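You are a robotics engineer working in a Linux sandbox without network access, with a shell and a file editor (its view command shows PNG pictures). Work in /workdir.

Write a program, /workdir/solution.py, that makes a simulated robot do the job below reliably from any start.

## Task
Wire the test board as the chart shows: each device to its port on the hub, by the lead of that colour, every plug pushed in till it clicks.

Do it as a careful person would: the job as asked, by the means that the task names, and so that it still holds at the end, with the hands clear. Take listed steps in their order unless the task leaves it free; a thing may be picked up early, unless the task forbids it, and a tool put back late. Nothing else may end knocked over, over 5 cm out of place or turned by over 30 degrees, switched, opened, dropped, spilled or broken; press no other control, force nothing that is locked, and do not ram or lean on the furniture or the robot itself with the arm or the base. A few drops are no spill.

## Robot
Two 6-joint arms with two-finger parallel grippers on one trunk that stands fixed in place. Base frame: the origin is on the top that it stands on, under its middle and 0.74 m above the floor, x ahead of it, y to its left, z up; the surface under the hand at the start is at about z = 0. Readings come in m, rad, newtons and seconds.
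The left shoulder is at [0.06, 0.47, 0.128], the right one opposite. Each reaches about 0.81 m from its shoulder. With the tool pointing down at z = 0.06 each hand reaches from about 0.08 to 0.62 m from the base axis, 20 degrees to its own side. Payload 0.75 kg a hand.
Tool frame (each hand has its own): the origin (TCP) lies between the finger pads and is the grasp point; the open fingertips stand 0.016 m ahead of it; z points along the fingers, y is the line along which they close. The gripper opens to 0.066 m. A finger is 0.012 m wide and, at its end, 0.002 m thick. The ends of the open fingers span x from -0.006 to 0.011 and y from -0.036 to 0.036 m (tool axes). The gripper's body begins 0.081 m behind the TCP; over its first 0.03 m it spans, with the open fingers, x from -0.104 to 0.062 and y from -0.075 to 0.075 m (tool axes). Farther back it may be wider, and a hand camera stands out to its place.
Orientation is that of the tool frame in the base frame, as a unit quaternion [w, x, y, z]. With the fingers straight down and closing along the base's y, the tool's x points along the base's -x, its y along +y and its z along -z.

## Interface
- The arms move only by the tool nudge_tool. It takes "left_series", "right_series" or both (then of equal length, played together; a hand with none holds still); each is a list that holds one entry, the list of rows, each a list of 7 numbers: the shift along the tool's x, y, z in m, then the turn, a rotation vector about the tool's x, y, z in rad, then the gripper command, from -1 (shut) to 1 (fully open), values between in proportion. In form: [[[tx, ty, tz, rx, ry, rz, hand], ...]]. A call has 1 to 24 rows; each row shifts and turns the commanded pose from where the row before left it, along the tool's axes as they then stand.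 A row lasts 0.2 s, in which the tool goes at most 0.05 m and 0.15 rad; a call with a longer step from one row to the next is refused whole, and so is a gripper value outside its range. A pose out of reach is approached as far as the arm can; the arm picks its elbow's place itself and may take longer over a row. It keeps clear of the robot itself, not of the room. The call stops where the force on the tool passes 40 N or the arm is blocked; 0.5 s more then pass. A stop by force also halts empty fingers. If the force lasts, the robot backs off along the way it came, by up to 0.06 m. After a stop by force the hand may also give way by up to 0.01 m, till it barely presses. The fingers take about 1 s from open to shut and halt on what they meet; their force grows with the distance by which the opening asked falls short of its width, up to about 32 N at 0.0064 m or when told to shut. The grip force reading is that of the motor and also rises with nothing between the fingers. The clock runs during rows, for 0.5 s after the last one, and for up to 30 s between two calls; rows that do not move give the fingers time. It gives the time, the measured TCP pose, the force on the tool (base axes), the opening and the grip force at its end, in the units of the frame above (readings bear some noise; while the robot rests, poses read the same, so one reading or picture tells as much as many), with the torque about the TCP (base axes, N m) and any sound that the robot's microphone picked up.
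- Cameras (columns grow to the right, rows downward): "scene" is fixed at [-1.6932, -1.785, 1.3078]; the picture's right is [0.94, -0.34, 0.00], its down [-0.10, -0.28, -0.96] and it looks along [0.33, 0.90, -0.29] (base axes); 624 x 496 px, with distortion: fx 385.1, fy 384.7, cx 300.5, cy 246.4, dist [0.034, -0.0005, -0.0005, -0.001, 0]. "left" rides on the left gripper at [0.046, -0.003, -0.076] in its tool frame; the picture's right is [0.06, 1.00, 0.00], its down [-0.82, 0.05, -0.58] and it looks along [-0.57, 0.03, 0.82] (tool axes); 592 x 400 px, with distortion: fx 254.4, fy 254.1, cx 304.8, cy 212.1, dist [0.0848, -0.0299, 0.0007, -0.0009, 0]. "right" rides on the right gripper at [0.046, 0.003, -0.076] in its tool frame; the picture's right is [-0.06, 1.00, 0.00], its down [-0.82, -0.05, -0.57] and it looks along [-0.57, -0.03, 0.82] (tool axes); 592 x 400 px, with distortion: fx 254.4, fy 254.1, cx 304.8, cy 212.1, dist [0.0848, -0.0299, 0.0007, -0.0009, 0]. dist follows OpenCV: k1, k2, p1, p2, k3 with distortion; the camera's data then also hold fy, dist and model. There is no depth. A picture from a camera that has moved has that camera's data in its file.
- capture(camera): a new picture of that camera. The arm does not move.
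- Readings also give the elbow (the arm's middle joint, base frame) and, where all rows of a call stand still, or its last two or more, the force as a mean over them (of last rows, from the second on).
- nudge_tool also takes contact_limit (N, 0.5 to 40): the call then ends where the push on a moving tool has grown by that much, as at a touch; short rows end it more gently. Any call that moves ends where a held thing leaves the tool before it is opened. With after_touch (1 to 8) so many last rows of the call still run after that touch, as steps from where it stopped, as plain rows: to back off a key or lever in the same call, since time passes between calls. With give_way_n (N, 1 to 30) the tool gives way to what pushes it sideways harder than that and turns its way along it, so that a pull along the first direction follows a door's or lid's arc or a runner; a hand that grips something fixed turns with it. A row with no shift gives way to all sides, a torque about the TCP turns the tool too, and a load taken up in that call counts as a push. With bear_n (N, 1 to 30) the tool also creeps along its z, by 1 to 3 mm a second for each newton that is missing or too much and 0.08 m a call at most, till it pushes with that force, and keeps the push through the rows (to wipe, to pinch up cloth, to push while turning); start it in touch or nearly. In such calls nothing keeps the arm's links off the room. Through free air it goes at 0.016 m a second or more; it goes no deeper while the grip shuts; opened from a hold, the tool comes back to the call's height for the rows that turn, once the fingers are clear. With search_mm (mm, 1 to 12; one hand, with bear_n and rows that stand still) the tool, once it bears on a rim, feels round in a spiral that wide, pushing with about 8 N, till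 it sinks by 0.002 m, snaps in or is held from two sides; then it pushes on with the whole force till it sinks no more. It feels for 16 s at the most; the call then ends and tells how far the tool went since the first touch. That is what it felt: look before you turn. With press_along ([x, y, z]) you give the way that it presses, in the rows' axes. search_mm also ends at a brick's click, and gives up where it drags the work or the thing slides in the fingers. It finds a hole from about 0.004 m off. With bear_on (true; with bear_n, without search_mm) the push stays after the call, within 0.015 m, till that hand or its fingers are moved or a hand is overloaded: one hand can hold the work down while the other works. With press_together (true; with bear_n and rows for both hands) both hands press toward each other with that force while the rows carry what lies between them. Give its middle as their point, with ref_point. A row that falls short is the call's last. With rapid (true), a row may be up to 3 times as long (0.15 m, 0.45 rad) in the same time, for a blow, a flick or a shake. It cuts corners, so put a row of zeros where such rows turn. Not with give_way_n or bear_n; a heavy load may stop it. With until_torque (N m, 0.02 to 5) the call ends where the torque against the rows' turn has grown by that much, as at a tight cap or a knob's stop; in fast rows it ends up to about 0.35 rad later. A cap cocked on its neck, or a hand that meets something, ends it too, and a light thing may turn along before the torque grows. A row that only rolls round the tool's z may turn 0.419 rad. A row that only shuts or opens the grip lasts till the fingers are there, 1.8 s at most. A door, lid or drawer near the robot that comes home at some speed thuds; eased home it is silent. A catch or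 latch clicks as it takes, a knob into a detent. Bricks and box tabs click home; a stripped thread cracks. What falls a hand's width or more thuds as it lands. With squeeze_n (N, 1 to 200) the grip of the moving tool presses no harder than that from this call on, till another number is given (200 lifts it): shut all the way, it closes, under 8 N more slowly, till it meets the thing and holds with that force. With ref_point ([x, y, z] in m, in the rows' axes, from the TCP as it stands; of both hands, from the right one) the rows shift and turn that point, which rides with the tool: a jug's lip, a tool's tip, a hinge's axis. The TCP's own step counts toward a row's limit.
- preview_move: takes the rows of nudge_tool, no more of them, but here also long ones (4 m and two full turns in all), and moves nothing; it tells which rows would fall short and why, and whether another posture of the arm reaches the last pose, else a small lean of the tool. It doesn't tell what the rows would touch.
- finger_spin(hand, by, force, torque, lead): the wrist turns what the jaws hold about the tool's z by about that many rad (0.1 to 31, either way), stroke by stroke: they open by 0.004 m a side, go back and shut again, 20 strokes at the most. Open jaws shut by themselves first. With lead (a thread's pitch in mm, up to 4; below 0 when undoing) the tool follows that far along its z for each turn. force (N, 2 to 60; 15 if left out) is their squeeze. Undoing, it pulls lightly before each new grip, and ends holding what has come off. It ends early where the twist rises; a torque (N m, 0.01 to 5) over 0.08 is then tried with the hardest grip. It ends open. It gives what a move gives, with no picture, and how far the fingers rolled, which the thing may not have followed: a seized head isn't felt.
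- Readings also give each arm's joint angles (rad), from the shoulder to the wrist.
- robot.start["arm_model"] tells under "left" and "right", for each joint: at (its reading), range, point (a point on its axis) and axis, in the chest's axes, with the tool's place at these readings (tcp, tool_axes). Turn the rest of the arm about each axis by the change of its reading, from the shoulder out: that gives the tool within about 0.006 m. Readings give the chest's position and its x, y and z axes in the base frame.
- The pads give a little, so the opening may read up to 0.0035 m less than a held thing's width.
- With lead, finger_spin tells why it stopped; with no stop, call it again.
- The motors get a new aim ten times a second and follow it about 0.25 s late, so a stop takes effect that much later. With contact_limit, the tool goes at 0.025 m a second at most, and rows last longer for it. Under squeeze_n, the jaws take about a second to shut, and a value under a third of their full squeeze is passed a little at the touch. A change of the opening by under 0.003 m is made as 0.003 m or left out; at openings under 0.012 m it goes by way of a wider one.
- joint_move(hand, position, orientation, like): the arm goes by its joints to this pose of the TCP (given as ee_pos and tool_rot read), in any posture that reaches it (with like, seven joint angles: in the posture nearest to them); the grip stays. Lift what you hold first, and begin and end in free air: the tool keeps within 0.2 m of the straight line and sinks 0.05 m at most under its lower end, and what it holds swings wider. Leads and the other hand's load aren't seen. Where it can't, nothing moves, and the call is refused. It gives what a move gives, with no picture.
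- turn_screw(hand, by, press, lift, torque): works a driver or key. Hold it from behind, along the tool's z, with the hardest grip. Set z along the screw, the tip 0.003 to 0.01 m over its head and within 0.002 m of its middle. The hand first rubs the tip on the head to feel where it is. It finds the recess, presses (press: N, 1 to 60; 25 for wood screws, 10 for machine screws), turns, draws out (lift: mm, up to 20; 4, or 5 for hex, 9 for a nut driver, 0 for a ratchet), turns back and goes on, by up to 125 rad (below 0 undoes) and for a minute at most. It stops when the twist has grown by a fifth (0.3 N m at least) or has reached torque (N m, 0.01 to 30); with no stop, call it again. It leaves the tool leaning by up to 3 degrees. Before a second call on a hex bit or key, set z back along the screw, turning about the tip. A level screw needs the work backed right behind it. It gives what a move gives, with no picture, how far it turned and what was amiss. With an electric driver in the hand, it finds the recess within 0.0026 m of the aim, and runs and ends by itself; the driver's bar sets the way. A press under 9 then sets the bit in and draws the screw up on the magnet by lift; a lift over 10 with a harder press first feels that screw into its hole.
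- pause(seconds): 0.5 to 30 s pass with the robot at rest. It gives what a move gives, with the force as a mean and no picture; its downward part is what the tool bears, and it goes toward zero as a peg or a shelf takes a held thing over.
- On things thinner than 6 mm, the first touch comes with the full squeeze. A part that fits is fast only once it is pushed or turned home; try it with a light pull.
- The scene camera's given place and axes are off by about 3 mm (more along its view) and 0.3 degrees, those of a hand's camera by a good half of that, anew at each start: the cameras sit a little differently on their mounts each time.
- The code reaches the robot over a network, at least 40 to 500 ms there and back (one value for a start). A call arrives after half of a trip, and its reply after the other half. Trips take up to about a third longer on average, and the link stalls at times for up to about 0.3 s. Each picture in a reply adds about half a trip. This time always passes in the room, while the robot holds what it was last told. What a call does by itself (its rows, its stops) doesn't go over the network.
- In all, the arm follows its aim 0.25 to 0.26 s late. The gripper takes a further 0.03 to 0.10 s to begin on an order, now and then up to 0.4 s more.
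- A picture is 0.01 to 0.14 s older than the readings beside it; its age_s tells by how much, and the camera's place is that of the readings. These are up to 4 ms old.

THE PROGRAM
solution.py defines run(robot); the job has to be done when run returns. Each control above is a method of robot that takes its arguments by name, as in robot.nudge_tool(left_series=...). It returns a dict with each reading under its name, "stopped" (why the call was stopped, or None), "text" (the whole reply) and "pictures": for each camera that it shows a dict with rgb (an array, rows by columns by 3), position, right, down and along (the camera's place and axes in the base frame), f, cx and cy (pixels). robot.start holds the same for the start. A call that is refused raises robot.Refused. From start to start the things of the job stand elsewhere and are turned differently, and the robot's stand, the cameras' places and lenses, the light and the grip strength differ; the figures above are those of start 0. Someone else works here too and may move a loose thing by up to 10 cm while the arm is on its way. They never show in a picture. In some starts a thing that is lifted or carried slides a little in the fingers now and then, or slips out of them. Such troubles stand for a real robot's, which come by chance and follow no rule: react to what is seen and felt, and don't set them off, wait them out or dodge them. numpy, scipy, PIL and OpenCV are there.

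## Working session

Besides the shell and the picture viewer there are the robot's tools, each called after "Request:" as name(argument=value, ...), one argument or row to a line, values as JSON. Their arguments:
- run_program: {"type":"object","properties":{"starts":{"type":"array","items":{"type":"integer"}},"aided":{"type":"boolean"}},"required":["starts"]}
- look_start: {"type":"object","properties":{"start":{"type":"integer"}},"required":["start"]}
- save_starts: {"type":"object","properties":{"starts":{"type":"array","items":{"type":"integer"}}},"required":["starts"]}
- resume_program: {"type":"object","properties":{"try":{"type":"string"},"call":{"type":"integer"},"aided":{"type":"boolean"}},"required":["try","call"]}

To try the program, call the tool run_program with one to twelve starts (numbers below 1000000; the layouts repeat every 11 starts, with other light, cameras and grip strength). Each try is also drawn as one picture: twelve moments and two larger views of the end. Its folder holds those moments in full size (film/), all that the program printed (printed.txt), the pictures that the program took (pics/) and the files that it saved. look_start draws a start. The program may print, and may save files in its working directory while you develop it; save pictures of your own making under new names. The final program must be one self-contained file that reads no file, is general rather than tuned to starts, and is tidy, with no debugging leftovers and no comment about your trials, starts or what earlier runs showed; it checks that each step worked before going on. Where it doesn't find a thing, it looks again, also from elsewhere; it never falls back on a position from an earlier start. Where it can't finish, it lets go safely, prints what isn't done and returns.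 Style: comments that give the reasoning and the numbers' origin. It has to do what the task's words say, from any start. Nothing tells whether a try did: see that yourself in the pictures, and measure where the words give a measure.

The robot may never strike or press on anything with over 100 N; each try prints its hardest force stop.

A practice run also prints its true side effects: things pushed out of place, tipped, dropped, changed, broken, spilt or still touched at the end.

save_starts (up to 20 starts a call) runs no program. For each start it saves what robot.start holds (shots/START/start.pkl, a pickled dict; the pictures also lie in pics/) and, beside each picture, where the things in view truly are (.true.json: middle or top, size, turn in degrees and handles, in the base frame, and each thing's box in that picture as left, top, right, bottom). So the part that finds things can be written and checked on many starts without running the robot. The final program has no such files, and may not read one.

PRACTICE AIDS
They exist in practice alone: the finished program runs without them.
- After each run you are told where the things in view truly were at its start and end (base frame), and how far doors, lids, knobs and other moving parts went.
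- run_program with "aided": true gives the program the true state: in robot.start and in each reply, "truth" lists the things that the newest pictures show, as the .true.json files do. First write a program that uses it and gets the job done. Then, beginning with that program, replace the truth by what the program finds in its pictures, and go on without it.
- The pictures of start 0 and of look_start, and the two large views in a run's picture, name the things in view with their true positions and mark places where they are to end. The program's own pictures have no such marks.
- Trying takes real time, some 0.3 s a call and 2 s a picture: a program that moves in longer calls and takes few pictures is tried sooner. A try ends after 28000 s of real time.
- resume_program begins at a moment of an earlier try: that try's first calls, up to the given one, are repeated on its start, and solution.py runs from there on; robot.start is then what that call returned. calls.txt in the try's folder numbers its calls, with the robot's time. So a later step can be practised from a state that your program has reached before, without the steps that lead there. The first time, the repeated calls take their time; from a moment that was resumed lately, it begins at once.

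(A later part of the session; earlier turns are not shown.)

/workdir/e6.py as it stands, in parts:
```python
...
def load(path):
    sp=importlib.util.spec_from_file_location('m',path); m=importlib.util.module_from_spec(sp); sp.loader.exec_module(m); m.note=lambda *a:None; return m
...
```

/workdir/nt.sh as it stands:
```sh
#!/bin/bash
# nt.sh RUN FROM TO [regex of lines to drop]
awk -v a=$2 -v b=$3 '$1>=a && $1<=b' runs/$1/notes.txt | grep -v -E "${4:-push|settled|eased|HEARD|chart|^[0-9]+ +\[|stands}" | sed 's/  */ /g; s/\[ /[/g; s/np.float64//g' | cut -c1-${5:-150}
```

```bash
cd /workdir && cat job.py
```

```text
from core import *  # DBG

NOSE = {"round": 8 * MM, "flat": 8 * MM, "block": 12 * MM}
STIFFNESS = np.array([70.0, 200.0, 240.0, 60.0, 100.0, 60.0])
PLAY = np.array([4, 7, 7, 2, 2, 3]) * 1e-3
LONGEST_LAG, LARGEST_TWIST = 0.064, 6.5 * DEG
EASY_BEND = 0.8
TRAVEL_Z = 0.11
CARRY_Z = 0.075
CLEAR_X = -0.075
HOVER = 0.068
CRAMPED = 0.23
TOW_LENGTH = 0.40
DITHER = np.array([(0, 0, 0), (0, 0, 0), (0, 0, 0), (0, 0, 1.2), (0, 1.2, 0), (0, -1.2, 0), (0, 0, -1.2)]) * MM


class Stopped(Exception):
    """A move ended early: the arm met something, or what it held has left the fingers."""


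class Missing(Stopped):
    """A plug is nowhere to be seen."""


class Arm:
    def __init__(self, robot, hand):
        self.robot, self.hand, start = robot, hand, robot.start
        self.side = 1 if hand == "left" else -1
        self.kinematics = Kinematics(start["arm_model"][hand], pose(start["chest position"]))
        self.mount = inverse(read_pose(start, hand)) @ Picture(start["pictures"][hand]).reading
        self.calibration = Calibration(self.kinematics, self.mount)
        self.grip, self.bias, self.heard, self.parked = 1.0, np.zeros(6), "", False
        self.read(start)
        self.aim = self.q

    def read(self, reply):
        self.reading = read_pose(reply, self.hand)
        self.q = self.kinematics.solve(self.reading, np.array(reply[self.hand + "_joint angles"])[Kinematics.JOINTS])
        self.gap = reply[self.hand + "_finger_gap"]
        self.heard += " " + str(reply.get("heard", ""))
        self.force = np.array(reply[self.hand + "_ft_force"])  # DBG

    @property
    def tool(self):
        return self.calibration.tool(self.q)

    @property
    def shut(self):
        return self.grip < -0.9

    def unwound(self, q):
        """An empty hand may take the long way round to keep its wrist in range; with a plug that would twist the lead."""
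        return q if self.shut else np.r_[q[:5], (q[5] + np.pi) % (2 * np.pi) - np.pi]

    def joints_for(self, target, q):
        return self.unwound(self.calibration.joints_for(target, q))

    def rows_through(self, poses):
        return [[*difference(inverse(a) @ b, np.eye(4)).tolist(), self.grip] for a, b in zip(poses, poses[1:])]

    def rows_to(self, aim, speed):
        if abs(aim[5] - self.aim[5]) > 2.5:
            return self.rows_to((aim + self.aim) / 2, speed) + self.rows_to(aim, speed)
        begin, self.aim = self.kinematics.forward(self.aim), aim
        change = difference(self.kinematics.forward(aim), begin)
        count = int(max(np.linalg.norm(change[:3]) / 0.03, np.linalg.norm(change[3:]) / 0.09) / speed) + 1
        shares = (1 - np.cos(np.pi * np.arange(count + 1) / count)) / 2
        return self.rows_through([pose(begin[:3, 3] + s * change[:3], rotvec(s * change[3:]) @ begin[:3, :3]) for s in shares])

    def send(self, rows, rest=1, **options):
        rows, self.parked = rows + [[0.0] * 6 + [self.grip]] * rest, False
        for first in range(0, len(rows), 24):
            try:
                reply = self.robot.nudge_tool(**{self.hand + "_series": [rows[first:first + 24]]}, **options)
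            except self.robot.Refused as refusal:
                self.aim = self.q
                raise Stopped(str(refusal))
            self.read(reply)
            LOG.append(dict(kind="move", hand=self.hand, command=self.kinematics.forward(self.aim), tool=self.tool, reply={k: v for k, v in reply.items() if k != "pictures"}))  # DBG
            if "heard" in reply: note("HEARD", reply["heard"])  # DBG
            if reply["stopped"] or "out of reach" in reply["text"]:
                note("STOPPED", reply["stopped"], where(self.tool)[:3])  # DBG
                self.aim, self.bias = self.q, np.zeros(6)
                raise Stopped(reply["stopped"] or "the arm can't get there")

    def bend(self, target):
        """The elbow's bend with the tool at this pose; below zero if the arm can't get there."""
        q = self.joints_for(target, self.q)
        low, high = self.kinematics.range.T
        error = difference(self.calibration.tool(q), target)
        return q[2] if np.abs(error).max() < MM and np.all((q > low + 0.03) & (q < high - 0.03)) else -1.0

    def from_shoulder(self, point):
        """The level distance of a point from the arm's upright first axis."""
        return np.linalg.norm((apply(inverse(step_pose(self.calibration.state[:6])), point) - self.kinematics.points[0])[:2])

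    def reaches(self, target):
        if self.bend(target) < 0.25:
            return False
        q = self.joints_for(target, self.q)
        aim = self.kinematics.forward(q)
        inward = (self.kinematics.points[0] - apply(aim, [0, 0, -0.06])) * [1, 1, 0]
        distance = np.linalg.norm(inward)
        if distance > 0.215 or distance < (0.15 if aim[2, 3] < 0.05 else 0.1):
            return distance > 0.215
        way = [self.kinematics.forward(self.aim)] + [self.kinematics.forward((self.aim + q) / 2)] * int(abs(q[5] - self.aim[5]) > 2.5)
        way += [pose(-0.1 * inward / distance + [0, 0, 0.15]) @ aim, pose(5 * MM * inward / distance - [0, 0, 3 * MM]) @ aim]
        return "every row is in reach" in self.robot.preview_move(**{self.hand + "_series": [self.rows_through(way)]})["text"]

    def give(self, target):
        """Joint angles by which the arm gives way for each newton along the board's axes, and the most newtons to ask for."""
        tool, J = self.kinematics.forward(self.joints_for(target, self.q) + self.calibration.state[6:12], True)
        forces = target[:3, :3] @ tool[:3, :3].T
        angles = np.c_[forces, np.cross(tool[:3, 2] * 13 * MM, forces)] @ J / STIFFNESS
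        shift, twist = np.split(J @ angles[0], 2)
        return angles, min(LONGEST_LAG / np.linalg.norm(shift), LARGEST_TWIST / np.linalg.norm(twist))

    def go(self, *targets, speed=0.9, extra=0.0, learn=False, **options):
        rows, before, q = [], self.q, self.q
        for target in targets:
            goal = self.joints_for(target, q)
            aim = goal + self.bias + extra + PLAY * np.clip((goal - q) / 0.003, -1, 1)
            rows, q = rows + self.rows_to(aim, speed), goal
        self.send(rows, **options)
        self.short, self.stuck = np.clip(q - self.q, -0.012, 0.012), np.abs(self.q - before) < 0.001
        if learn:
            self.bias += 0.5 * self.short * ~self.stuck
        error = difference(self.tool, targets[-1])
        if np.abs(error[:3]).max() > 0.01: note("   off", show(error), self.force, "at", where(targets[-1])[:3])  # DBG
        return error

    def go_roughly(self, target):
        """Goes to a pose given in the robot's own frame."""
        self.send(self.rows_to(self.unwound(self.kinematics.solve(target, self.q)), 0.9))

    def settle(self, target, tolerance, tries, axes=(0, 1, 2)):
        urge = np.zeros(6)
        for n in range(tries):
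            error = self.go(target, speed=0.3, extra=urge, learn=True)
            if np.linalg.norm(error[list(axes)]) < tolerance and np.linalg.norm(error[:3]) < 3 * MM:
                break
            urge = (urge + 0.6 * self.short) * self.stuck
        note("   settled", n, show(error), self.force)  # DBG
        return error

    def set_opening(self, gap):
        self.grip = float(np.clip(gap / 0.033 - 1, -1, 1))

    def move_fingers(self, gap):
        self.set_opening(gap)
        self.send([], rest=2)

    def travel(self, target):
        here, path = self.tool, []
        level = max(TRAVEL_Z, min(here[2, 3], target[2, 3]))
        if here[2, 3] < level - 5 * MM:
            path.append(here @ pose([0, 0, -(level - here[2, 3]) / abs(here[2, 2])]))
        if target[2, 3] < level - 5 * MM:
            path.append(target @ pose([0, 0, -(level - target[2, 3]) / abs(target[2, 2])]))
        return self.go(*path, target)

    def capture(self):
        reply = self.robot.capture(camera=self.hand)
        picture = Picture(reply["pictures"][self.hand])
        picture.mask_fingers(self.mount, self.gap)
        self.reading = picture.reading @ inverse(self.mount)
        self.q = self.kinematics.solve(self.reading, self.q)
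        picture.pose = self.calibration.camera(self.q)
        LOG.append(dict(kind="look", hand=self.hand, tag="", pic=reply["pictures"][self.hand], q=self.q, gap=self.gap, pose=picture.pose, tool=self.tool, truth=reply.get("truth")))  # DBG
        return picture

    def sight_board(self):
        """Takes a picture and starts the calibration afresh from it. Gives the number of sockets that bear it out."""
        picture = self.capture()
        board, camera = guess_board(picture)
        self.calibration.reset(board)
        sockets = self.calibration.update(picture, self.q, guess=camera)
        note("board", self.hand, len(sockets), where(board))  # DBG
        return len(sockets)

    def find_board(self):
        for x, y, z, lean in ((0.19, 0.16, 0.2, 28), (0.2, 0.12, 0.22, 16), (0.28, 0.16, 0.2, 38), (0.15, 0.2, 0.25, 26), (0.36, 0.12, 0.22, 30)):
            self.go_roughly(hand_down([x, y * self.side, z], lean * DEG))
            if self.sight_board() >= 5:
                self.go(hand_down([-0.11, 0.14 * self.side, 0.14], 40 * DEG))
                if self.sight_board() >= 6:
                    return
        raise Stopped("the board was not found")

    def park(self):
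        if not self.parked:
            if self.tool[2, 3] < TRAVEL_Z:
                self.travel(self.tool @ pose([0, 0, -0.09]))
            self.go_roughly(hand_down([0.24, 0.36 * self.side, 0.25]))
            self.parked = True


def hand_points(gap):
    finger = [(x, side * (gap / 2 + y), z) for side in (-1, 1) for z in np.arange(-40, 17, 4) * MM
              for x in np.linspace(-6 * MM + (z - 16 * MM) * 0.06, 10 * MM - (z - 16 * MM) * 0.2, 4)
              for y in np.linspace(0, 2 * MM - (z - 16 * MM) * 0.34, 3)]
    body = [(x, y, -81 * MM) for x in np.linspace(-0.104, 0.062, 9) for y in np.linspace(-0.075, 0.075, 9)]
    camera = [(x, y, -60 * MM) for x in (0.03, 0.066) for y in (-0.022, 0, 0.022)]
    return np.array(finger + body + camera)


def finger_columns(gap):
    half = gap / 2 / MM + 2
    return columns(np.arange(-8, 13, 2.5), np.linspace(-half, half, 15), np.arange(16, -56, -4))


def same(plug, other):
    """Whether two sightings are of one plug: two plugs can't lie closer than their width."""
    return np.linalg.norm(plug[:3, 3] - other[:3, 3]) < 0.013


def holds_plug(gap):
    return 0.012 < gap < 0.0155


class Grasp:
    """A way to take a plug: the hand's lean, the place along the plug, the opening, and the turn and roll against it."""

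    def __init__(self, lean, along, gap, turn=0, roll=0):
        self.lean, self.along, self.gap, self.turn, self.roll = lean * DEG, along * MM, gap * MM, turn * DEG, roll * DEG
        self.for_plugging = turn == roll == 0 and lean > 0 and along > -10
        self.cost = abs(lean - 12) / 25 + abs(along + 1) / 20 + 0.3 * (gap < 28)
        if not self.for_plugging:
            self.cost += 2 + 2 * abs(np.sin(self.turn)) + 0.5 * (abs(turn) > 90) + abs(roll) / 12

    def like(self, other):
        return abs(self.lean - other.lean) < 10 * DEG and abs(self.along - other.along) < 5 * MM and (self.turn, self.roll) == (other.turn, other.roll)

    def pose(self, plug, raised=0.0):
        point = apply(plug, [self.along, 0, 0])
        tip_z = max(point[2] - 4.5 * MM, 2.5 * MM) + raised * (self.along > -10 * MM and not self.roll)
        hand = pose(rotation=rotvec([0, 0, heading(plug) + self.turn]) @ rotvec([self.roll, 0, 0])) @ hand_down([0, 0, 0], self.lean)
        lowest = apply(hand, [(x * MM, y * self.gap / 2, 16 * MM) for x in (-6, 9) for y in (-1, 1)])[:, 2].min()
        pads = apply(hand, [1.5 * MM, 0, 11 * MM])
        return pose([point[0] - pads[0], point[1] - pads[1], tip_z - lowest]) @ hand


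GRASPS = [Grasp(lean, along, gap) for lean in (-20, -8, 4, 12, 20, 28, 36) for along in (2, -1, -5, -9, -19, -32, -45) for gap in (21, 28)]
GRASPS += [Grasp(lean, along, 28 if turn == 180 else 38, turn)
           for lean in (-20, -8, 12, 28) for along in (0, -9, -19, -32) for turn in (25, -25, 180, 155, -155)]
GRASPS += [Grasp(lean, along, 24, 0, roll) for lean in (-20, -8, 4, 16) for along in (5, -3) for roll in (12, -12, 22, -22)]


class Job:
    def __init__(self, robot):
        self.arms = [Arm(robot, "left"), Arm(robot, "right")]
        self.wiring = {}
        self.filled, self.seated, self.proud, self.pushed = set(), set(), {}, set()
        self.loose = {colour: [] for colour in COLOURS}
        self.misses, self.tows, self.failed = dict.fromkeys(SOCKETS, 0), dict.fromkeys(COLOURS, 0), []

    def use(self, arm):
        for other in self.arms:
            if other is not arm:
                other.park()
        return arm

    def arms_for(self, y):
        """Both arms, the one whose shoulder is nearer to this place on the board first."""
        on_base = apply(inverse(step_pose(self.arms[0].calibration.state[:6])), [0, y, 0])
        return self.arms[::1 if on_base[1] > 0 else -1]

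    def open_sockets(self, colour):
        return [socket for socket in self.wiring[colour] if socket not in self.seated]

    def look(self, arm, held=None, tag=""):
        picture = arm.capture()
        before = picture.pose  # DBG
        rest = picture.without([seat(socket) for socket in self.seated] + ([] if held is None else [arm.tool @ held]))
        used = arm.calibration.update(rest, arm.q, self.seated)
        picture.pose = rest.pose
        LOG[-1].update(tag=tag, pose=picture.pose, tool=arm.tool, seated=set(self.seated), used=used, held=held)  # DBG
        if np.abs(difference(picture.pose, before)[:3]).max() > MM or tag == "front": note("   look", tag, used, show(difference(picture.pose, before)))  # DBG
        return picture

    def note_plugs(self, picture, colours):
        picture = picture.without([seat(socket) for socket in self.seated])
        for colour in filter(self.open_sockets, colours):
            found = find_plugs(picture, colour)
            if len(found) == 1 < len(self.open_sockets(colour)):
                found += find_plugs(picture.without([found[0][0]]), colour)
            kept = [plug for plug in self.loose[colour] if not absent(picture, colour, plug) and not any(same(plug, new) for new, _ in found)]
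            self.loose[colour] = ([plug for plug, _ in sorted(found, key=lambda f: -f[1])] + kept)[:len(self.open_sockets(colour))]
            if found: note("   seen", colour, *[f"{where(p)[[0, 1, 2, 3, 5]]} {s:.2f}" for p, s in found])  # DBG

    def view(self, arm, x, y, height, tag="view"):
        targets = []
        for lean in np.array([5, -10, 18, -25, 30, -38]) * DEG:
            eye = np.array([x - height * np.tan(lean + 11 * DEG), y, height])
            hand = hand_down([0, 0, 0], lean)
            targets.append(pose(eye - apply(hand, arm.mount[:3, 3])) @ hand)
        targets.sort(key=lambda target: -min(arm.bend(target), EASY_BEND))
        target = next((target for target in targets if target[0, 3] < 0.03 and arm.reaches(target)), None)
< truncated lines 299-449 >
...ear = sum(np.linalg.norm(place - other) < 0.045 for other in others)
            return 10 * crowd + 30 * stretch + near + 4 * np.linalg.norm((place - plug[:3, 3])[:2]) + 2 * abs(place[1] - SOCKETS[socket][0])

        places = [np.array([x, plug[1, 3] + y, BODY[2] / 2]) for x in np.arange(-0.09, -0.22, -0.02) for y in np.arange(-0.2, 0.21, 0.02)]
        spots = [(rating + (1 - share) * abs(turn), pose(place, rotvec([0, 0, share * turn]) @ plug[:3, :3]))
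                 for place, rating in zip(places, map(cost, places)) for share in (1, 0.6, 0.3, 0)]
        spot = next((spot for _, spot in sorted(spots, key=lambda s: s[0]) if arm.reaches(spot @ inverse(held))), None)
        if spot is None:
            raise Stopped("no place to lay the plug down")
        place, above = spot[:3, 3], pose([0, 0, CARRY_Z - spot[2, 3]]) @ spot
        lowest = min(apply(above @ inverse(held), hand_points(arm.gap))[:, 2].min(), apply(above, PLUG_PARTS[0])[:, 2].min())
        note("put down", place / MM, round(cost(place), 2))  # DBG
        arm.go(*[p @ inverse(held) for p in path + [above, pose([0, 0, 0.012 - lowest]) @ above]], speed=0.6, learn=True)
        arm.go(pose([0, 0, 1.5 * MM - lowest]) @ above @ inverse(held), speed=0.3)
        self.loose[colour].append(pose(place, rotvec([0, 0, heading(above)])))
        arm.move_fingers(0.028)

    def tow(self, arm, colour, socket, held, clutter, stuck):
        """Draws the lead's other plug out of a place where no hand can grip it, and lays the held one down again."""
        path = self.way_up(arm, held, clutter)
        headed = lambda angle: rotvec([0, 0, angle - heading(path[-1])]) @ path[-1][:3, :3]
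        inward, length = -np.sign(stuck[1, 3]), TOW_LENGTH + 0.04 * self.tows[colour]
        x = np.clip(stuck[0, 3] + 0.08, -0.2, -0.1)
        ends = [pose([x, stuck[1, 3] + inward * share * length, 0.11], headed(angle))
                for share in (1, 0.9, 0.8) for angle in (inward * 60 * DEG, inward * 30 * DEG, heading(path[-1]))]
        path.append(pose([0, 0, 0.035]) @ path[-1])
        end = next((end for end in ends if arm.reaches(end @ inverse(held))), path[-1])
        self.tows[colour] += 1
        self.loose[colour] = []
        note("tow", where(stuck), where(end))  # DBG
        arm.go(*[p @ inverse(held) for p in path + [end]], speed=0.4)
        self.look(arm, held, tag="towed")  # DBG
        backs = [pose([x, stuck[1, 3] + inward * 0.2, 0.11], rotation) for rotation in (headed(0), end[:3, :3])]
        self.put_down(arm, colour, socket, held, clutter, [next((back for back in backs if arm.reaches(back @ inverse(held))), end)])

    def fit_held(self, arm, picture, colour, socket, held):
        picture.clear = np.ones_like(picture.clear)
        camera = arm.calibration.camera_on_tool()
        near, share = fit_plug(picture, colour, held, HELD, camera, darker=0.6)
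        fits = [fit_plug(picture, colour, held @ pose([x * MM, 0, 0]), SLID, camera, (12, 6, 3, 2), 0.6) for x in (0, -7, -13, 5)]
        far, far_share = max(fits, key=lambda fit: fit[1])
        moved = np.linalg.norm(difference(far, held) * [1, 0, 1, 0, 0.03, 0]) > 4 * MM
        slid = moved and far_share > max(share + min(0.15 + 0.1 * self.misses[socket], 0.3), 0.8)
        note("   held", show(difference(near, held)), round(share, 2), show(difference(far, held)), round(far_share, 2), "SLID" * int(slid))  # DBG
        if BIAS: near = near @ step_pose(BIAS.pop(0))  # DBG
        return (far, False) if slid else (near, share > 0.4 or self.misses[socket] % 2 == 1)

    def enter(self, arm, socket, held, aim):
        """Brings the nose into the mouth of the socket."""
        nose, grip = NOSE[SOCKETS[socket][1]], inverse(held)
        correction = np.array([0, 0, 0.4 * MM])
        for attempt in range(3):
            if attempt:
                arm.go(aim @ seat(socket, nose + 13 * MM) @ grip, speed=0.3)
            arm.go(aim @ seat(socket, nose + 8 * MM) @ grip, speed=0.3, learn=True)
            arm.settle(aim @ seat(socket, nose + 2 * MM) @ grip, 0.8 * MM, 4, axes=(1, 2))
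            arm.go(pose(correction) @ aim @ seat(socket, nose - 2 * MM) @ grip, speed=0.1)
            off = difference(arm.tool @ held, aim @ seat(socket))[:3] * [0, 1, 1]
            if abs(off[1]) < 1.2 * MM and abs(off[2]) < 0.8 * MM:
                break
            correction -= 0.6 * np.clip(off, -2 * MM, 2 * MM)
            note("   again from", off / MM)  # DBG

    def press_home(self, arm, socket, held, aim):
        """Pushes harder and harder till the click is heard."""
        nose, grip, arm.heard, steer = NOSE[SOCKETS[socket][1]], inverse(held), "", np.zeros(3)
        angles, most = arm.give(seat(socket) @ grip)
        off = lambda: difference(arm.tool @ held, seat(socket))[:3]
        ramp, hard = np.unique(np.minimum([7, 12, 17, 21], most)), min(most + 4, 24)
        for pushes, lift, speed in ((ramp, 0, 0.12), ([hard], 0, 0.6), ([26], -7, 0.3), ([26], 9, 0.3), ([28], -3, 0.9)):
            try:
                for push in pushes:
                    note("   push", round(push), show(difference(arm.tool @ held, seat(socket))), arm.force, round(most))  # DBG
                    if nose + off()[0] > 3.5 * MM:
                        target = pose([2 * MM, 0, 0]) @ arm.tool
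                    else:
                        steer = np.clip(steer - 0.7 * (off() - aim[:3, 3]) * [0, 1, 1], -2 * MM, 2 * MM)
                        target = pose(steer) @ aim @ seat(socket, -off()[0] - 1.5 * MM) @ grip
                    arm.go(target, speed=speed, extra=[push, 0, lift] @ angles)
                    if "snap" in arm.heard:
                        break
                note("   pushed", show(difference(arm.tool @ held, seat(socket))), arm.force)  # DBG
                arm.go(arm.tool, speed=0.25)
            except Stopped:
                pass
            note("   eased", show(difference(arm.tool @ held, seat(socket))), arm.force)  # DBG
            if "snap" in arm.heard or nose + off()[0] < 2.5 * MM or abs(off()[1]) > 2.5 * MM or not holds_plug(arm.gap):
                break
        return "snap" in arm.heard

    def leave_in(self, arm, socket):
        self.filled.add(socket)
        self.seated.add(socket)
        arm.move_fingers(0.034)
        arm.go(arm.tool @ pose([0.004, 0, -HOVER]), speed=0.6)

    def plug_in(self, arm, colour, socket, held, clutter):
        front = seat(socket, NOSE[SOCKETS[socket][1]] + 0.018)
        over = pose([front[0, 3], front[1, 3], CARRY_Z])
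        arm.go(*[p @ inverse(held) for p in self.way_up(arm, held, clutter) + [over, front]], speed=0.6)
        for _ in range(2):
            held, in_place = self.fit_held(arm, self.look(arm, held, tag="front"), colour, socket, held)
            if not (in_place and holds_plug(arm.gap)):
                self.misses[socket] += 1
                break
            aim = pose(DITHER[self.misses[socket] % len(DITHER)])
            self.enter(arm, socket, held, aim)
            if self.press_home(arm, socket, held, aim):
                return self.leave_in(arm, socket)
            self.misses[socket] += 1
            self.look(arm, held, tag="failed")  # DBG
            try:
                arm.go(front @ inverse(held), speed=0.3, contact_limit=30)
            except Stopped:
                return self.leave_in(arm, socket)
        self.put_down(arm, colour, socket, held, clutter, [over])

    def connect_one(self, colour):
        plug, socket, pictures = self.locate(colour)
        note("=====", colour, socket, where(plug), time.strftime("%X"))  # DBG
        if len(LOG) > 1100: raise SystemExit  # DBG
        arms = self.arms_for(SOCKETS[socket][0])
        arm = self.arm_for(plug, arms)
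        if arm is None:
            raise Missing("no hand can grip the plug")
        stuck = [other for other in self.loose[colour] if other is not plug and not self.arm_for(other, arms)]
        held, fit, clutter = self.pick(self.use(arm), colour, plug, pictures, GRASPS, socket if arm is arms[0] else None)
        if stuck and self.tows[colour] < 3:
            self.tow(arm, colour, socket, held, clutter, stuck[0])
        elif fit and arm is arms[0]:
            self.plug_in(arm, colour, socket, held, clutter)
        else:
            self.put_down(arm, colour, socket, held, clutter, self.way_up(arm, held, clutter))

    def push_again(self, colour, socket):
        out, picture = self.proud.pop(socket)
        note("===== again", colour, socket, out / MM)  # DBG
        arm = self.use(self.arms_for(SOCKETS[socket][0])[0])
        held, fit, clutter = self.pick(arm, colour, seat(socket, out), [picture], [g for g in GRASPS if g.for_plugging], socket)
        if fit and not self.press_home(arm, socket, held, np.eye(4)):
            self.pushed ^= {socket}
            if socket not in self.pushed:
                self.seated.remove(socket)
                return self.plug_in(arm, colour, socket, held, clutter)
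        self.leave_in(arm, socket)

    def inspect(self):
        """Looks at every plug that was put in. One that is gone counts as loose, one that stands out as proud."""
        colours = {socket: colour for colour, sockets in self.wiring.items() for socket in sockets}
        unsure, faults = set(self.filled), {}
        for shift, height in ((0.03, 0.2), (-0.02, 0.22), (0.0, 0.19)):
            waiting = sorted(unsure, key=lambda s: SOCKETS[s][0])
            while waiting:
                y = SOCKETS[waiting[0]][0] + shift
                picture = self.view(self.arms_for(y)[0], -0.015, y, height, tag="inspect")
                for socket in [s for s in waiting if abs(SOCKETS[s][0] - y) < 0.055]:
                    waiting.remove(socket)
                    out = stands_out(picture, colours[socket], socket) if picture else None
                    if out is not None and out < (3 * MM if socket in self.pushed else 1.8 * MM):
                        unsure.remove(socket)
                        self.seated.add(socket)
                    elif out is not None:
                        faults[socket] = out, picture
        self.proud = {s: faults[s] for s in unsure if s in faults and faults[s][0] <= NOSE[SOCKETS[s][1]]}
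        self.seated -= {s for s in unsure if s in faults and s not in self.proud}
        note("INSPECTED", {s: round(v[0] / MM, 1) for s, v in self.proud.items()}, "open", set(colours) - self.seated, "unsure", unsure)  # DBG

    def let_go(self):
        """Gets both hands empty and clear after a move that went wrong."""
        for arm in self.arms:
            try:
                tips = apply(arm.tool, [0, 0, 16 * MM])
                if arm.shut and arm.gap > 1.5 * MM and tips[2] > 0.012 and tips[0] < -0.024:
                    back = pose([min(CLEAR_X - tips[0], 0), 0, 0]) @ arm.tool
                    arm.go(back, pose([0, 0, 5 * MM - tips[2]]) @ back, speed=0.4)
            except Stopped:
                pass
            if arm.shut:
                arm.move_fingers(0.028)

    def attempt(self, step, *arguments):
        try:
            step(*arguments)
        except Stopped as reason:
            note("FAILED", arguments, reason)  # DBG
            FAILS.append(reason)  # DBG
            if len(FAILS) == CAP: raise SystemExit  # DBG
            self.let_go()
            return reason

    def next_colour(self, colours):
        """The lead to wire next: leads already wired should loop over as few loose plugs as can be."""
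        def covers(first, later):
            low, high = sorted(SOCKETS[socket][0] for socket in self.wiring[first])
            depth = 0.07 + np.sqrt(max(0.135 ** 2 - (high - low) ** 2 / 4, 0))
            inside = [min(p[1, 3] - low, high - p[1, 3], p[0, 3] + depth) for p in self.loose[later]]
            return np.sum(np.clip(np.array(inside) / 0.03 + 1, 0, 1))

        side = {colour: SOCKETS[self.wiring[colour][0]][0] > 0 for colour in colours}
        towed = {colour: any(self.room(plug) < 0.17 for plug in self.loose[colour]) for colour in colours}
        trouble = {pair: covers(*pair) + 0.5 * towed[pair[0]] for pair in itertools.permutations(colours, 2)}
        return min(itertools.permutations(colours), key=lambda order: sum(trouble[pair] for pair in itertools.combinations(order, 2))
                   + 0.01 * sum(side[a] != side[b] for a, b in zip(order, order[1:])))[0]

    def calibrate(self, arm):
        self.use(arm).find_board()
        for x, y, z, lean, yaw in ((-0.1, 0.08, 0.08, 24, 15), (-0.09, 0.26, 0.1, 28, -15)):
            arm.go(hand_down([x, y * arm.side, z], lean * DEG, yaw * arm.side * DEG))
            self.look(arm, tag="calibrate")

    def find_wiring(self):
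        for x, y, z, lean in ((-0.04, 0.06, 0.28, 54), (-0.1, 0.1, 0.26, 60), (-0.03, 0.0, 0.31, 49)):
            for arm in self.arms[::-1]:
                target = hand_down([x, y * arm.side, z], lean * DEG)
                if arm.reaches(target):
                    self.use(arm).travel(target)
                    self.wiring = read_chart(arm.capture()) or {}
                    LOG[-1]["tag"] = "chart"  # DBG
                    if self.wiring:
                        return
        raise Stopped("the chart could not be read")

    def run(self):
        for step in ((self.calibrate, self.arms[0]), (self.calibrate, self.arms[1]), (self.find_wiring,)):
            trouble = self.attempt(*step) and self.attempt(*step)
            if trouble:
                return [f"nothing is wired, as {trouble}"]
        note(self.wiring)  # DBG
        if TEST: TEST(self)  # DBG
        for arm in self.arms[::-1]:
            self.attempt(self.survey, arm, [c for c in self.wiring if SOCKETS[self.wiring[c][0]][0] * arm.side > 0])
        for _ in range(4):
            waiting = list(filter(self.open_sockets, self.wiring))
            while waiting:
                colour = self.next_colour(waiting)
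                waiting.remove(colour)
                for _ in range(6):
                    if not self.open_sockets(colour) or isinstance(self.attempt(self.connect_one, colour), Missing):
                        break
            for colour, sockets in self.wiring.items():
                for socket in sockets:
                    if socket in self.proud:
                        self.attempt(self.push_again, colour, socket)
            self.attempt(self.inspect)
            if not self.proud and not any(map(self.open_sockets, self.wiring)):
                break
        return [f"the {colour} lead is not home in socket {socket}" for colour, sockets in self.wiring.items()
                for socket in sockets if socket in self.proud or socket not in self.seated]


def run(robot):
    job = Job(robot)
    undone = job.run()
    for arm in job.arms:
        job.attempt(arm.park)
    print("Not done: " + "; ".join(undone) if undone else "All leads are plugged in as the chart shows.")
TEST, FAILS, CAP, BIAS = None, [], 10, []  # DBG
```

```bash
cd /workdir && sed -n 296,452p job.py
```

```text
            targets.append(pose(eye - apply(hand, arm.mount[:3, 3])) @ hand)
        targets.sort(key=lambda target: -min(arm.bend(target), EASY_BEND))
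        target = next((target for target in targets if target[0, 3] < 0.03 and arm.reaches(target)), None)
        if target is None:
            return None
        self.use(arm).set_opening(0.066)
        arm.travel(target)
        picture = self.look(arm, tag=tag)
        self.note_plugs(picture, self.wiring)
        return picture

    def survey(self, arm, colours):
        for x, y in ((-0.07, 0.1), (-0.07, 0.33), (-0.19, 0.33), (-0.19, 0.1), (-0.31, 0.1), (-0.31, 0.3), (-0.12, 0.48)):
            if any(len(self.loose[colour]) < len(self.open_sockets(colour)) for colour in colours):
                self.view(arm, x, y * arm.side, 0.25)

    def room(self, plug):
        return min(arm.from_shoulder(plug[:3, 3]) for arm in self.arms)

    def arm_for(self, plug, arms):
        """The first of these arms that can grip this plug at all."""
        return next((arm for arm in arms if any(self.possible(arm, grasp, plug) for grasp in GRASPS)), None)

    def choose(self, colour):
        """The plug of this lead to go next, and its socket."""
        sockets = sorted(self.open_sockets(colour), key=lambda s: SOCKETS[s][0])
        plugs = sorted(self.loose[colour], key=lambda p: p[1, 3])
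        if not plugs:
            raise Missing("no loose plug found")
        if len(plugs) == 1:
            return plugs[0], min(sockets, key=lambda s: abs(SOCKETS[s][0] - plugs[0][1, 3]))
        spreads = np.array([plugs[0][1, 3] - SOCKETS[sockets[0]][0], SOCKETS[sockets[1]][0] - plugs[1][1, 3]])
        first = int(np.argmin(spreads) if spreads.min() > -0.02 else np.argmax(spreads))
        if min(map(self.room, plugs)) < CRAMPED:
            first = int(np.argmin([self.room(plug) for plug in plugs]))
        if not self.arm_for(plugs[first], self.arms):
            first = 1 - first
        return plugs[first], sockets[first]

    def locate(self, colour):
        """The next plug, its socket and a new picture from right above that plug."""
        for attempt in range(4):
            for arm in self.arms_for(SOCKETS[self.wiring[colour][0]][0]):
                if attempt == 0 or not self.loose[colour]:
                    self.survey(arm, [colour])
            before, socket = self.choose(colour)
            arms = self.arms_for(SOCKETS[socket][0] if abs(before[1, 3] - SOCKETS[socket][0]) < 0.1 else before[1, 3])
            picture = next(filter(None, (self.view(arm, min(before[0, 3], -0.04), before[1, 3], 0.22) for arm in arms)), None)
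            if picture and self.loose[colour]:
                plug, socket = self.choose(colour)
                if np.linalg.norm(plug[:3, 3] - before[:3, 3]) < 0.02:
                    return plug, socket, [picture]
        return *self.choose(colour), []

    def clearance(self, target, gap, plug):
        boxes = [((0, -0.39, 0), (0.1, 0.39, 0.066)), ((0.005, 0.15, 0), (0.1, 0.29, 0.122)), ((0.005, -0.36, 0), (0.1, -0.15, 0.122))]
        middles = [seat(s)[:3, 3] for s in self.seated if np.linalg.norm(seat(s)[:3, 3] - plug[:3, 3]) > 0.015]
        boxes += [(middle - [0.024, 0.0075, 0.007], middle + [0.014, 0.0075, 0.007]) for middle in middles]
        points = np.concatenate([apply(target, hand_points(gap) - [0, 0, back]) for back in (0, 0.015, 0.03, 0.05)])
        return min(np.linalg.norm(np.maximum(np.maximum(low - points, points - high), 0), axis=1).min() for low, high in boxes)

    def possible(self, arm, grasp, plug):
        target = grasp.pose(plug)
        return self.clearance(target, grasp.gap, plug) > 3 * MM and arm.reaches(target) and arm.reaches(target @ pose([0, 0, -HOVER]))

    def plan_grasp(self, arm, plug, clutter, grasps, socket):
        """The best way to grip the plug, how much of the fingers' way is crossed by leads, and whether it serves for plugging in."""
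        bends = {lean: arm.bend(Grasp(lean / DEG, 0, 0).pose(seat(socket))) if socket else EASY_BEND for lean in {g.lean for g in grasps}}
        stretch = lambda grasp: np.interp(bends[grasp.lean], [0.25, 0.3, EASY_BEND], [3.5, 2, 0]) * grasp.for_plugging
        backward = lambda grasp: np.cos(heading(plug) + grasp.turn) < -0.2
        tried = lambda grasp: sum(grasp.like(other) for place, other in self.failed if same(place, plug))
        rated = [(clutter.share(apply(grasp.pose(plug), finger_columns(grasp.gap))), grasp) for grasp in grasps]
        for share, grasp in sorted(rated, key=lambda r: 25 * r[0] + r[1].cost + stretch(r[1]) + 3 * backward(r[1]) + 2 * tried(r[1])):
            if self.possible(arm, grasp, plug):
                if clutter.views: note("plan" if grasp.for_plugging else "plan rescue", arm.hand, np.r_[grasp.lean / DEG, grasp.along / MM, grasp.turn / DEG, grasp.gap / MM, grasp.roll / DEG], "clutter", round(share, 2), "plain", round(rated[[g.cost for g in grasps].index(0)][0], 2), "bend", round(bends[grasp.lean], 2))  # DBG
                return grasp, share, grasp.for_plugging and bends[grasp.lean] > 0.28 and not backward(grasp)
        raise Stopped("no way to grip the plug")

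    def forget(self, colour, plug):
        self.loose[colour] = [other for other in self.loose[colour] if not same(other, plug)]

    def find_again(self, picture, colour, plug):
        """The plug's pose in a close picture, where it was expected or near there."""
        spread = np.r_[3 * MM, 3 * MM, 2 * MM, 8 * DEG, 6 * DEG, 5 * DEG]
        if plug[2, 3] < 9 * MM and plug[2, 2] > np.cos(4 * DEG):
            plug = pose([*plug[:2, 3], BODY[2] / 2], rotvec([0, 0, heading(plug)]))
            spread = np.r_[3 * MM, 3 * MM, 0.2 * MM, DEG, DEG, 5 * DEG]
        near, share = fit_plug(picture.without_leads(colour), colour, plug, spread, picture.pose)
        note("   again", show(difference(near, plug)), round(share, 2))  # DBG
        if share > 0.55:
            return near
        self.forget(colour, plug)
        self.note_plugs(picture, [colour])
        raise Stopped("the plug is no longer where it was")

    def pick(self, arm, colour, plug, pictures, grasps, socket):
        """Grips the plug. Gives its pose in the hand, whether the grip is fit for plugging in, and the leads around."""
        grasp, _, _ = self.plan_grasp(arm, plug, Clutter(colour, plug, []), grasps, socket)
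        for _ in range(2):
            arm.set_opening(grasp.gap)
            arm.travel(grasp.pose(plug) @ pose([0, 0, -HOVER]))
            pictures = pictures + [self.look(arm, tag="hover")]
            plug = self.find_again(pictures[-1], colour, plug)
            clutter = Clutter(colour, plug, pictures)
            hovered, (grasp, share, fit) = grasp, self.plan_grasp(arm, plug, clutter, grasps, socket)
            if grasp.turn == hovered.turn:
                break
        target = grasp.pose(plug, 3 * MM * (share > 0.02))
        self.failed.append((plug, grasp))
        if grasp is not hovered:
            arm.set_opening(grasp.gap)
            arm.go(target @ pose([0, 0, -HOVER]), speed=0.6)
        arm.settle(target @ pose([0, 0, -0.016]), (grasp.gap - BODY[1]) / 3, 3, axes=(0, 1))
        if np.linalg.norm(arm.settle(target, 1.5 * MM, 3)[:3]) > 4 * MM:
            raise Stopped("the fingers did not get down beside the plug")
        arm.move_fingers(0)
        if 0.0155 < arm.gap and fit:
            note("pinched", arm.gap)  # DBG
            arm.move_fingers(grasp.gap)
            arm.settle(grasp.pose(plug, 5 * MM), 1.5 * MM, 3)
            arm.move_fingers(0)
        held = inverse(arm.tool) @ plug
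        note("grip", arm.gap, where(held))  # DBG
        self.forget(colour, plug)
        if arm.gap < 1.5 * MM:
            raise Stopped("the fingers closed on nothing")
        if not (fit and holds_plug(arm.gap)):
            return held, False, clutter
        axis = held[:3, 0] * [1, 0, 1] / np.linalg.norm(held[::2, 0])
        return pose(held[:3, 3] * [1, 0, 1], np.c_[axis, [0, 1, 0], np.cross(axis, [0, 1, 0])]), True, clutter

    def way_up(self, arm, held, clutter):
        """Poses that draw a lying plug back from under any lead and then lift it."""
        plug = arm.tool @ held
        above = lambda back: clutter.share(apply(plug, columns(np.arange(-8, 29, 2.5) - back, np.arange(-8, 9, 2), np.arange(8, 70, 4))))
        backs = sorted((0, 15, 30, 45, 60), key=lambda back: above(back) + back / 1000)
        back = next(back for back in backs if back == 0 or arm.reaches(plug @ pose([-back * MM, 0, 0]) @ inverse(held)))
        note("   back", back, [round(above(b), 2) for b in (0, 15, 30, 45, 60)])  # DBG
        x, y, z = apply(plug, [-back * MM, 0, 0])
        path = [(x, y, z + 3 * MM)] if back else []
        path += [(CLEAR_X, y, z + 5 * MM)] if x > CLEAR_X else []
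        return [pose(place, plug[:3, :3]) for place in path + [(min(x, CLEAR_X), y, CARRY_Z)]]

    def put_down(self, arm, colour, socket, held, clutter, path):
        """Lays the held plug on a free spot in front of its socket."""
        plug = path[-1]
        turn = np.clip(-heading(plug), -90 * DEG, 90 * DEG)
        ends = [seat(s)[:3, 3] for s in self.wiring[colour] if s in self.seated] + [p[:3, 3] for p in self.loose[colour]]
        others = [p[:3, 3] for plugs in self.loose.values() for p in plugs]

        def cost(place):
            crowd = clutter.share(place + columns(np.arange(-18, 29, 3), np.arange(-20, 21, 3), np.arange(-6, 60, 4)))
            stretch = sum(max(np.linalg.norm(place - end) - 0.2, 0) for end in ends)
            near = sum(np.linalg.norm(place - other) < 0.045 for other in others)
            return 10 * crowd + 30 * stretch + near + 4 * np.linalg.norm((place - plug[:3, 3])[:2]) + 2 * abs(place[1] - SOCKETS[socket][0])

        places = [np.array([x, plug[1, 3] + y, BODY[2] / 2]) for x in np.arange(-0.09, -0.22, -0.02) for y in np.arange(-0.2, 0.21, 0.02)]
```

```bash
cd /workdir && python - <<'E'
import pickle,numpy as np
L=pickle.load(open('runs/024_start36/log.pkl','rb'))
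print(len(L))
n=0
for i,e in enumerate(L):
    if e['kind']=='move' and 'out of reach' in e['reply']['text']:
        r=e['reply']; h=e['hand']
        print(i,h,r['text'][:700].replace('\n',' | '))
        print('  cmd',np.round(e['command'][:3,3],3),'q',r[h+'_joint angles'], r[h+'_ee_pos'])
        n+=1
        if n>3: break
E
```

```text
2Traceback (most recent call last):
  File "<stdin>", line 6, in <module>
TypeError: string indices must be integers, not 'str'
```

```bash
cd /workdir && cat e1.py; python - <<'E'
import pickle,numpy as np
D=pickle.load(open('runs/024_start36/log.pkl','rb'))
print(D.keys())
L=D['log']
n=0
for i,e in enumerate(L):
    if e['kind']=='move' and 'out of reach' in e['reply']['text']:
        r=e['reply']; h=e['hand']
        print(i,h,r['text'][:900].replace('\n',' | '))
        print('  cmd',np.round(e['command'][:3,3],3),'q',r[h+'_joint angles'], r[h+'_ee_pos'])
        n+=1
        if n>3: break
E
```

```text
import sys,pickle,warnings; warnings.simplefilter('ignore')
from core import *
from cam import sheet,gam
WIR={"red": ("battery", "POWER"), "yellow": ("drive", "2"), "blue": ("arm", "1"),"purple": ("sensor", "4"), "white": ("camera", "USB"), "orange": ("lamp", "LAMP")}
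COL={s:c for c,v in WIR.items() for s in v}
class Run:
    def __init__(s,name):
        s.D=pickle.load(open(f'runs/{name}/log.pkl','rb')); s.st=s.D['start']
        s.L=[e for e in s.D['log'] if e['kind']=='look']
    def pic(s,i):
        e=s.L[i]; h=e['hand']; p=Picture(e['pic']); p.mask_fingers(inverse(read_pose(s.st,h))@Picture(s.st['pictures'][h]).reading,e['gap']); p.pose=e['pose']; return p
dict_keys(['log', 'start'])
127 right time: 301.4 | left_ee_pos: [0.2414, 0.3608, 0.2479] | left_tool_rot: [0.001, -0.001, 1.0, 0.007] | left_ft_force: [1.5, -2.3, 0.4] | left_ft_torque: [0.07, 0.06, 0.1] | left_finger_gap: 0.066 | left_grasp_force: 0.1 | left_joint angles: [0.555, -0.482, 0.0, 1.965, -0.012, 1.663, 0.553] | left_elbow: [-0.0128, 0.5149, 0.4219] | right_ee_pos: [0.1867, 0.0216, 0.0276] | right_tool_rot: [0.428, 0.001, 0.902, -0.057] | right_ft_force: [1.3, -8.8, -0.6] | right_ft_torque: [0.1, -0.13, 0.14] | right_finger_gap: 0.066 | right_grasp_force: 0.0 | right_joint angles: [1.623, 0.773, 0.0, 1.314, -0.892, 1.386, 1.955] | right_elbow: [0.0469, -0.218, 0.301] | right hand out of reach, approached as far as the arm can: row 2 (row 2: the arm would meet the robot's body; short by 0.02 m and 0.0 rad) | right joints allow a turn about the tool's z of: [1.047, -2.618] | the right forearm leant on something, up to 6 N | chest position: [-0.0001, -0.
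  cmd [0.202 0.021 0.153] q [1.623, 0.773, 0.0, 1.314, -0.892, 1.386, 1.955] [0.1867, 0.0216, 0.0276]
128 right time: 302.4 | left_ee_pos: [0.2414, 0.3609, 0.2479] | left_tool_rot: [0.001, -0.001, 1.0, 0.007] | left_ft_force: [1.3, -2.1, 0.5] | left_ft_torque: [0.06, 0.05, 0.1] | left_finger_gap: 0.066 | left_grasp_force: 0.2 | left_joint angles: [0.555, -0.482, 0.0, 1.965, -0.012, 1.663, 0.553] | left_elbow: [-0.0128, 0.5149, 0.4219] | right_ee_pos: [0.1867, 0.0218, 0.0279] | right_tool_rot: [0.428, 0.001, 0.902, -0.057] | right_ft_force: [1.7, -7.5, -0.8] | right_ft_torque: [0.12, -0.04, 0.12] | right_finger_gap: 0.066 | right_grasp_force: 0.1 | right_joint angles: [1.623, 0.773, 0.0, 1.312, -0.892, 1.386, 1.955] | right_elbow: [0.0469, -0.218, 0.301] | right hand out of reach, approached as far as the arm can: row 1 (row 1: the arm would meet the robot's body; short by 0.009 m and 0.0 rad) | right joints allow a turn about the tool's z of: [1.047, -2.618] | the right forearm leant on something, up to 4 N | chest position: [-0.0001, -
  cmd [0.203 0.021 0.153] q [1.623, 0.773, 0.0, 1.312, -0.892, 1.386, 1.955] [0.1867, 0.0218, 0.0279]
129 right time: 303.5 | left_ee_pos: [0.2414, 0.3609, 0.2479] | left_tool_rot: [0.002, -0.001, 1.0, 0.007] | left_ft_force: [1.1, -1.8, 0.3] | left_ft_torque: [0.05, 0.01, 0.07] | left_finger_gap: 0.066 | left_grasp_force: 0.0 | left_joint angles: [0.553, -0.482, 0.0, 1.965, -0.012, 1.663, 0.553] | left_elbow: [-0.0128, 0.5149, 0.4219] | right_ee_pos: [0.1867, 0.0219, 0.028] | right_tool_rot: [0.428, 0.001, 0.902, -0.057] | right_ft_force: [1.2, -8.0, -1.2] | right_ft_torque: [0.11, -0.08, 0.09] | right_finger_gap: 0.066 | right_grasp_force: 0.0 | right_joint angles: [1.623, 0.773, 0.0, 1.312, -0.892, 1.386, 1.955] | right_elbow: [0.0469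, -0.218, 0.301] | right hand out of reach, approached as far as the arm can: row 1 (row 1: the arm would meet the robot's body; short by 0.009 m and 0.0 rad) | right joints allow a turn about the tool's z of: [1.047, -2.618] | chest position: [-0.0001, -0.0, 0.1281] | chest axes: [[1.0, 0.0, 0.0], [0.0,
  cmd [0.203 0.021 0.153] q [1.623, 0.773, 0.0, 1.312, -0.892, 1.386, 1.955] [0.1867, 0.0219, 0.028]
130 right time: 304.5 | left_ee_pos: [0.2414, 0.3609, 0.2479] | left_tool_rot: [0.002, -0.001, 1.0, 0.007] | left_ft_force: [1.4, -1.3, 0.8] | left_ft_torque: [0.06, 0.04, 0.1] | left_finger_gap: 0.066 | left_grasp_force: 0.1 | left_joint angles: [0.553, -0.482, 0.0, 1.965, -0.012, 1.663, 0.553] | left_elbow: [-0.0128, 0.5149, 0.4219] | right_ee_pos: [0.1866, 0.0218, 0.0281] | right_tool_rot: [0.428, 0.002, 0.902, -0.057] | right_ft_force: [1.7, -2.9, -0.6] | right_ft_torque: [0.09, -0.02, 0.1] | right_finger_gap: 0.066 | right_grasp_force: 0.1 | right_joint angles: [1.623, 0.773, 0.0, 1.311, -0.89, 1.388, 1.955] | right_elbow: [0.0469, -0.218, 0.301] | right hand out of reach, approached as far as the arm can: row 1 (row 1: the arm would meet the robot's body; short by 0.013 m and 0.0 rad) | right joints allow a turn about the tool's z of: [1.047, 0.0] | chest position: [-0.0001, -0.0, 0.1281] | chest axes: [[1.0, 0.0, 0.0], [0.0, 1.0,
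  cmd [0.12  0.027 0.087] q [1.623, 0.773, 0.0, 1.311, -0.89, 1.388, 1.955] [0.1866, 0.0218, 0.0281]
```

```bash
cd /workdir && grep -n "SLID\|put down\|STOPPED" runs/024_start36/notes.txt | head -12; ./nt.sh 024_start36 25 33 "push|eased|HEARD|chart|stands" 170 | head -50; python - <<'E'
import pickle,numpy as np,re
D=pickle.load(open('runs/024_start36/log.pkl','rb'))
L=D['log']
for i in range(118,129):
    e=L[i]
    if e['kind']=='move':
        r=e['reply']; h=e['hand']
        t=[l for l in r['text'].split('\n') if not re.match(r'(left_|right_|time|chest)',l)]
        print(i,h,r[h+'_ee_pos'],r[h+'_tool_rot'],r[h+'_joint angles'],t)
E
```

```text
65:21 STOPPED stopped in row 6 (right hand): the arm was blocked; the commanded pose is now the measured one [-18.3  84.6  51.8]
68:21 STOPPED stopped in row 11 (right hand): the arm was blocked; the commanded pose is now the measured one [-18.2  84.6  51.8]
72:21 STOPPED stopped in row 11 (right hand): the arm was blocked; the commanded pose is now the measured one [-14.   84.9  52.3]
109:29    held [-0.8 -0.3  0.7 -0.3 -0.3 -0.1] 0.64 [ 0.1  0.1  8.9 -2.7 28.8 -1.9] 0.81 SLID
110:29 put down [-90. 131.   7.] 0.53
111:29 STOPPED None [-117.6  130.4   26.2]
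113:29 STOPPED None [-117.6  130.6   26.5]
115:29 STOPPED None [-117.6  130.7   26.6]
117:29 STOPPED None [-117.7  130.6   26.7]
119:29 STOPPED None [-117.5  130.6   26.9]
121:29 STOPPED None [-117.5  130.6   27. ]
123:29 STOPPED None [-117.5  130.7   27.1]
25 seen yellow [-59.7 173. 6.8 0.1 -12.9] 0.85
25 seen purple [-68.1 -22.4 6.4 -0.9 -21.9] 0.98
25 ===== yellow 2 [-59.7 173. 6.8 0.1 -0.2 -12.9] 09:05:38
26 again [0.2 -0.1 -0.1 0.2 1.1 0.2] 0.99
26 plan right [28. -1. 0. 28. 0.] clutter 0.1 plain 0.19 bend 1.65
26 settled 1 [0.2 1.8 0.5 0.2 -0. 0.2] [1.7 6.5 0.6]
26 settled 2 [0.6 -1.4 -5.4 -0.4 -0.1 -0.2] [1.3 14.9 -1.7]
26 FAILED ('yellow',) the fingers did not get down beside the plug
27 seen yellow [-59.8 173. 6.8 0.1 -12.5] 0.85
27 seen purple [-68.1 -22.5 6.4 -0.9 -22.1] 0.97
27 ===== yellow 2 [-59.8 173. 6.8 0.1 -0.2 -12.5] 09:06:26
28 again [0.3 -0.2 -0. 0.2 0.7 0. ] 0.98
28 plan right [20. -9. 0. 28. 0.] clutter 0.11 plain 0.19 bend 1.6
28 settled 0 [-1.8 -0.6 1.4 -0.3 -0.1 0.3] [0.9 2. 2.9]
28 settled 0 [0.8 -0.8 0.5 -0. -0.1 0.2] [-0.3 2.1 1.7]
28 grip 0.0138 [-3.9 -0. 19.5 0.4 -159.2 -0.1]
28 back 0 [0.19, 0.21, 0.25, 0.24, 0.31]
29 look front ['2'] [0. 0. 0.1 -0. 0. 0. ]
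29 held [-0.8 -0.3 0.7 -0.3 -0.3 -0.1] 0.64 [0.1 0.1 8.9 -2.7 28.8 -1.9] 0.81 SLID
29 put down [-90. 131. 7.] 0.53
29 STOPPED None [-117.6 130.4 26.2]
29 FAILED ('yellow',) the arm can't get there
29 STOPPED None [-117.6 130.6 26.5]
29 FAILED ('yellow',) the arm can't get there
29 STOPPED None [-117.6 130.7 26.6]
29 FAILED ('yellow',) the arm can't get there
29 STOPPED None [-117.7 130.6 26.7]
29 FAILED ('red',) the arm can't get there
29 STOPPED None [-117.5 130.6 26.9]
29 FAILED ('red',) the arm can't get there
29 STOPPED None [-117.5 130.6 27. ]
29 FAILED ('red',) the arm can't get there
29 STOPPED None [-117.5 130.7 27.1]
29 FAILED ('red',) the arm can't get there
29 STOPPED None [-117.5 130.7 27.1]
29 FAILED ('red',) the arm can't get there
29 STOPPED None [-117.5 130.8 27.2]
29 FAILED ('red',) the arm can't get there
119 right [0.2236, 0.0666, 0.0388] [0.171, 0.073, 0.981, -0.049] [1.398, 0.901, 0.0, 0.81, -0.353, 1.501, 1.585] ["right joints allow a turn about the tool's z of: [1.396, -4.538]", 'stops so far: 3']
120 right [0.2315, 0.0652, 0.0229] [0.171, 0.074, 0.981, -0.047] [1.384, 0.913, 0.0, 0.84, -0.353, 1.454, 1.587] ["right joints allow a turn about the tool's z of: [1.396, -4.538]", 'stops so far: 3']
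121 right [0.2317, 0.0657, 0.0226] [0.171, 0.074, 0.981, -0.046] [1.382, 0.913, 0.0, 0.84, -0.353, 1.452, 1.587] ["right joints allow a turn about the tool's z of: [1.396, -4.538]", 'stops so far: 3']
122 right [0.2431, -0.0594, 0.0568] [0.176, -0.031, 0.984, -0.023] [1.306, 0.384, 0.0, 1.674, -0.407, 1.061, 1.438] ["right joints allow a turn about the tool's z of: [1.571, -4.363]", 'stops so far: 3']
124 right [0.1912, 0.0212, 0.0362] [0.426, -0.002, 0.903, -0.054] [1.614, 0.75, 0.0, 1.325, -0.892, 1.379, 1.937] ["right joints allow a turn about the tool's z of: [1.047, -2.618]", 'stops so far: 3']
125 right [0.1915, 0.0223, 0.0265] [0.426, -0.006, 0.903, -0.055] [1.614, 0.77, 0.0, 1.323, -0.897, 1.367, 1.944] ["right joints allow a turn about the tool's z of: [1.047, -2.793]", 'stops so far: 3']
126 right [0.1911, 0.0232, 0.0254] [0.426, -0.002, 0.903, -0.052] [1.614, 0.771, 0.0, 1.321, -0.897, 1.361, 1.955] ["right joints allow a turn about the tool's z of: [1.047, -2.793]", 'stops so far: 3']
127 right [0.1867, 0.0216, 0.0276] [0.428, 0.001, 0.902, -0.057] [1.623, 0.773, 0.0, 1.314, -0.892, 1.386, 1.955] ["right hand out of reach, approached as far as the arm can: row 2 (row 2: the arm would meet the robot's body; short by 0.02 m and 0.0 rad)", "right joints allow a turn about the tool's z of: [1.047, -2.618]", 'the right forearm leant on something, up to 6 N', 'stops so far: 3']
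128 right [0.1867, 0.0218, 0.0279] [0.428, 0.001, 0.902, -0.057] [1.623, 0.773, 0.0, 1.312, -0.892, 1.386, 1.955] ["right hand out of reach, approached as far as the arm can: row 1 (row 1: the arm would meet the robot's body; short by 0.009 m and 0.0 rad)", "right joints allow a turn about the tool's z of: [1.047, -2.618]", 'the right forearm leant on something, up to 4 N', 'stops so far: 3']
```

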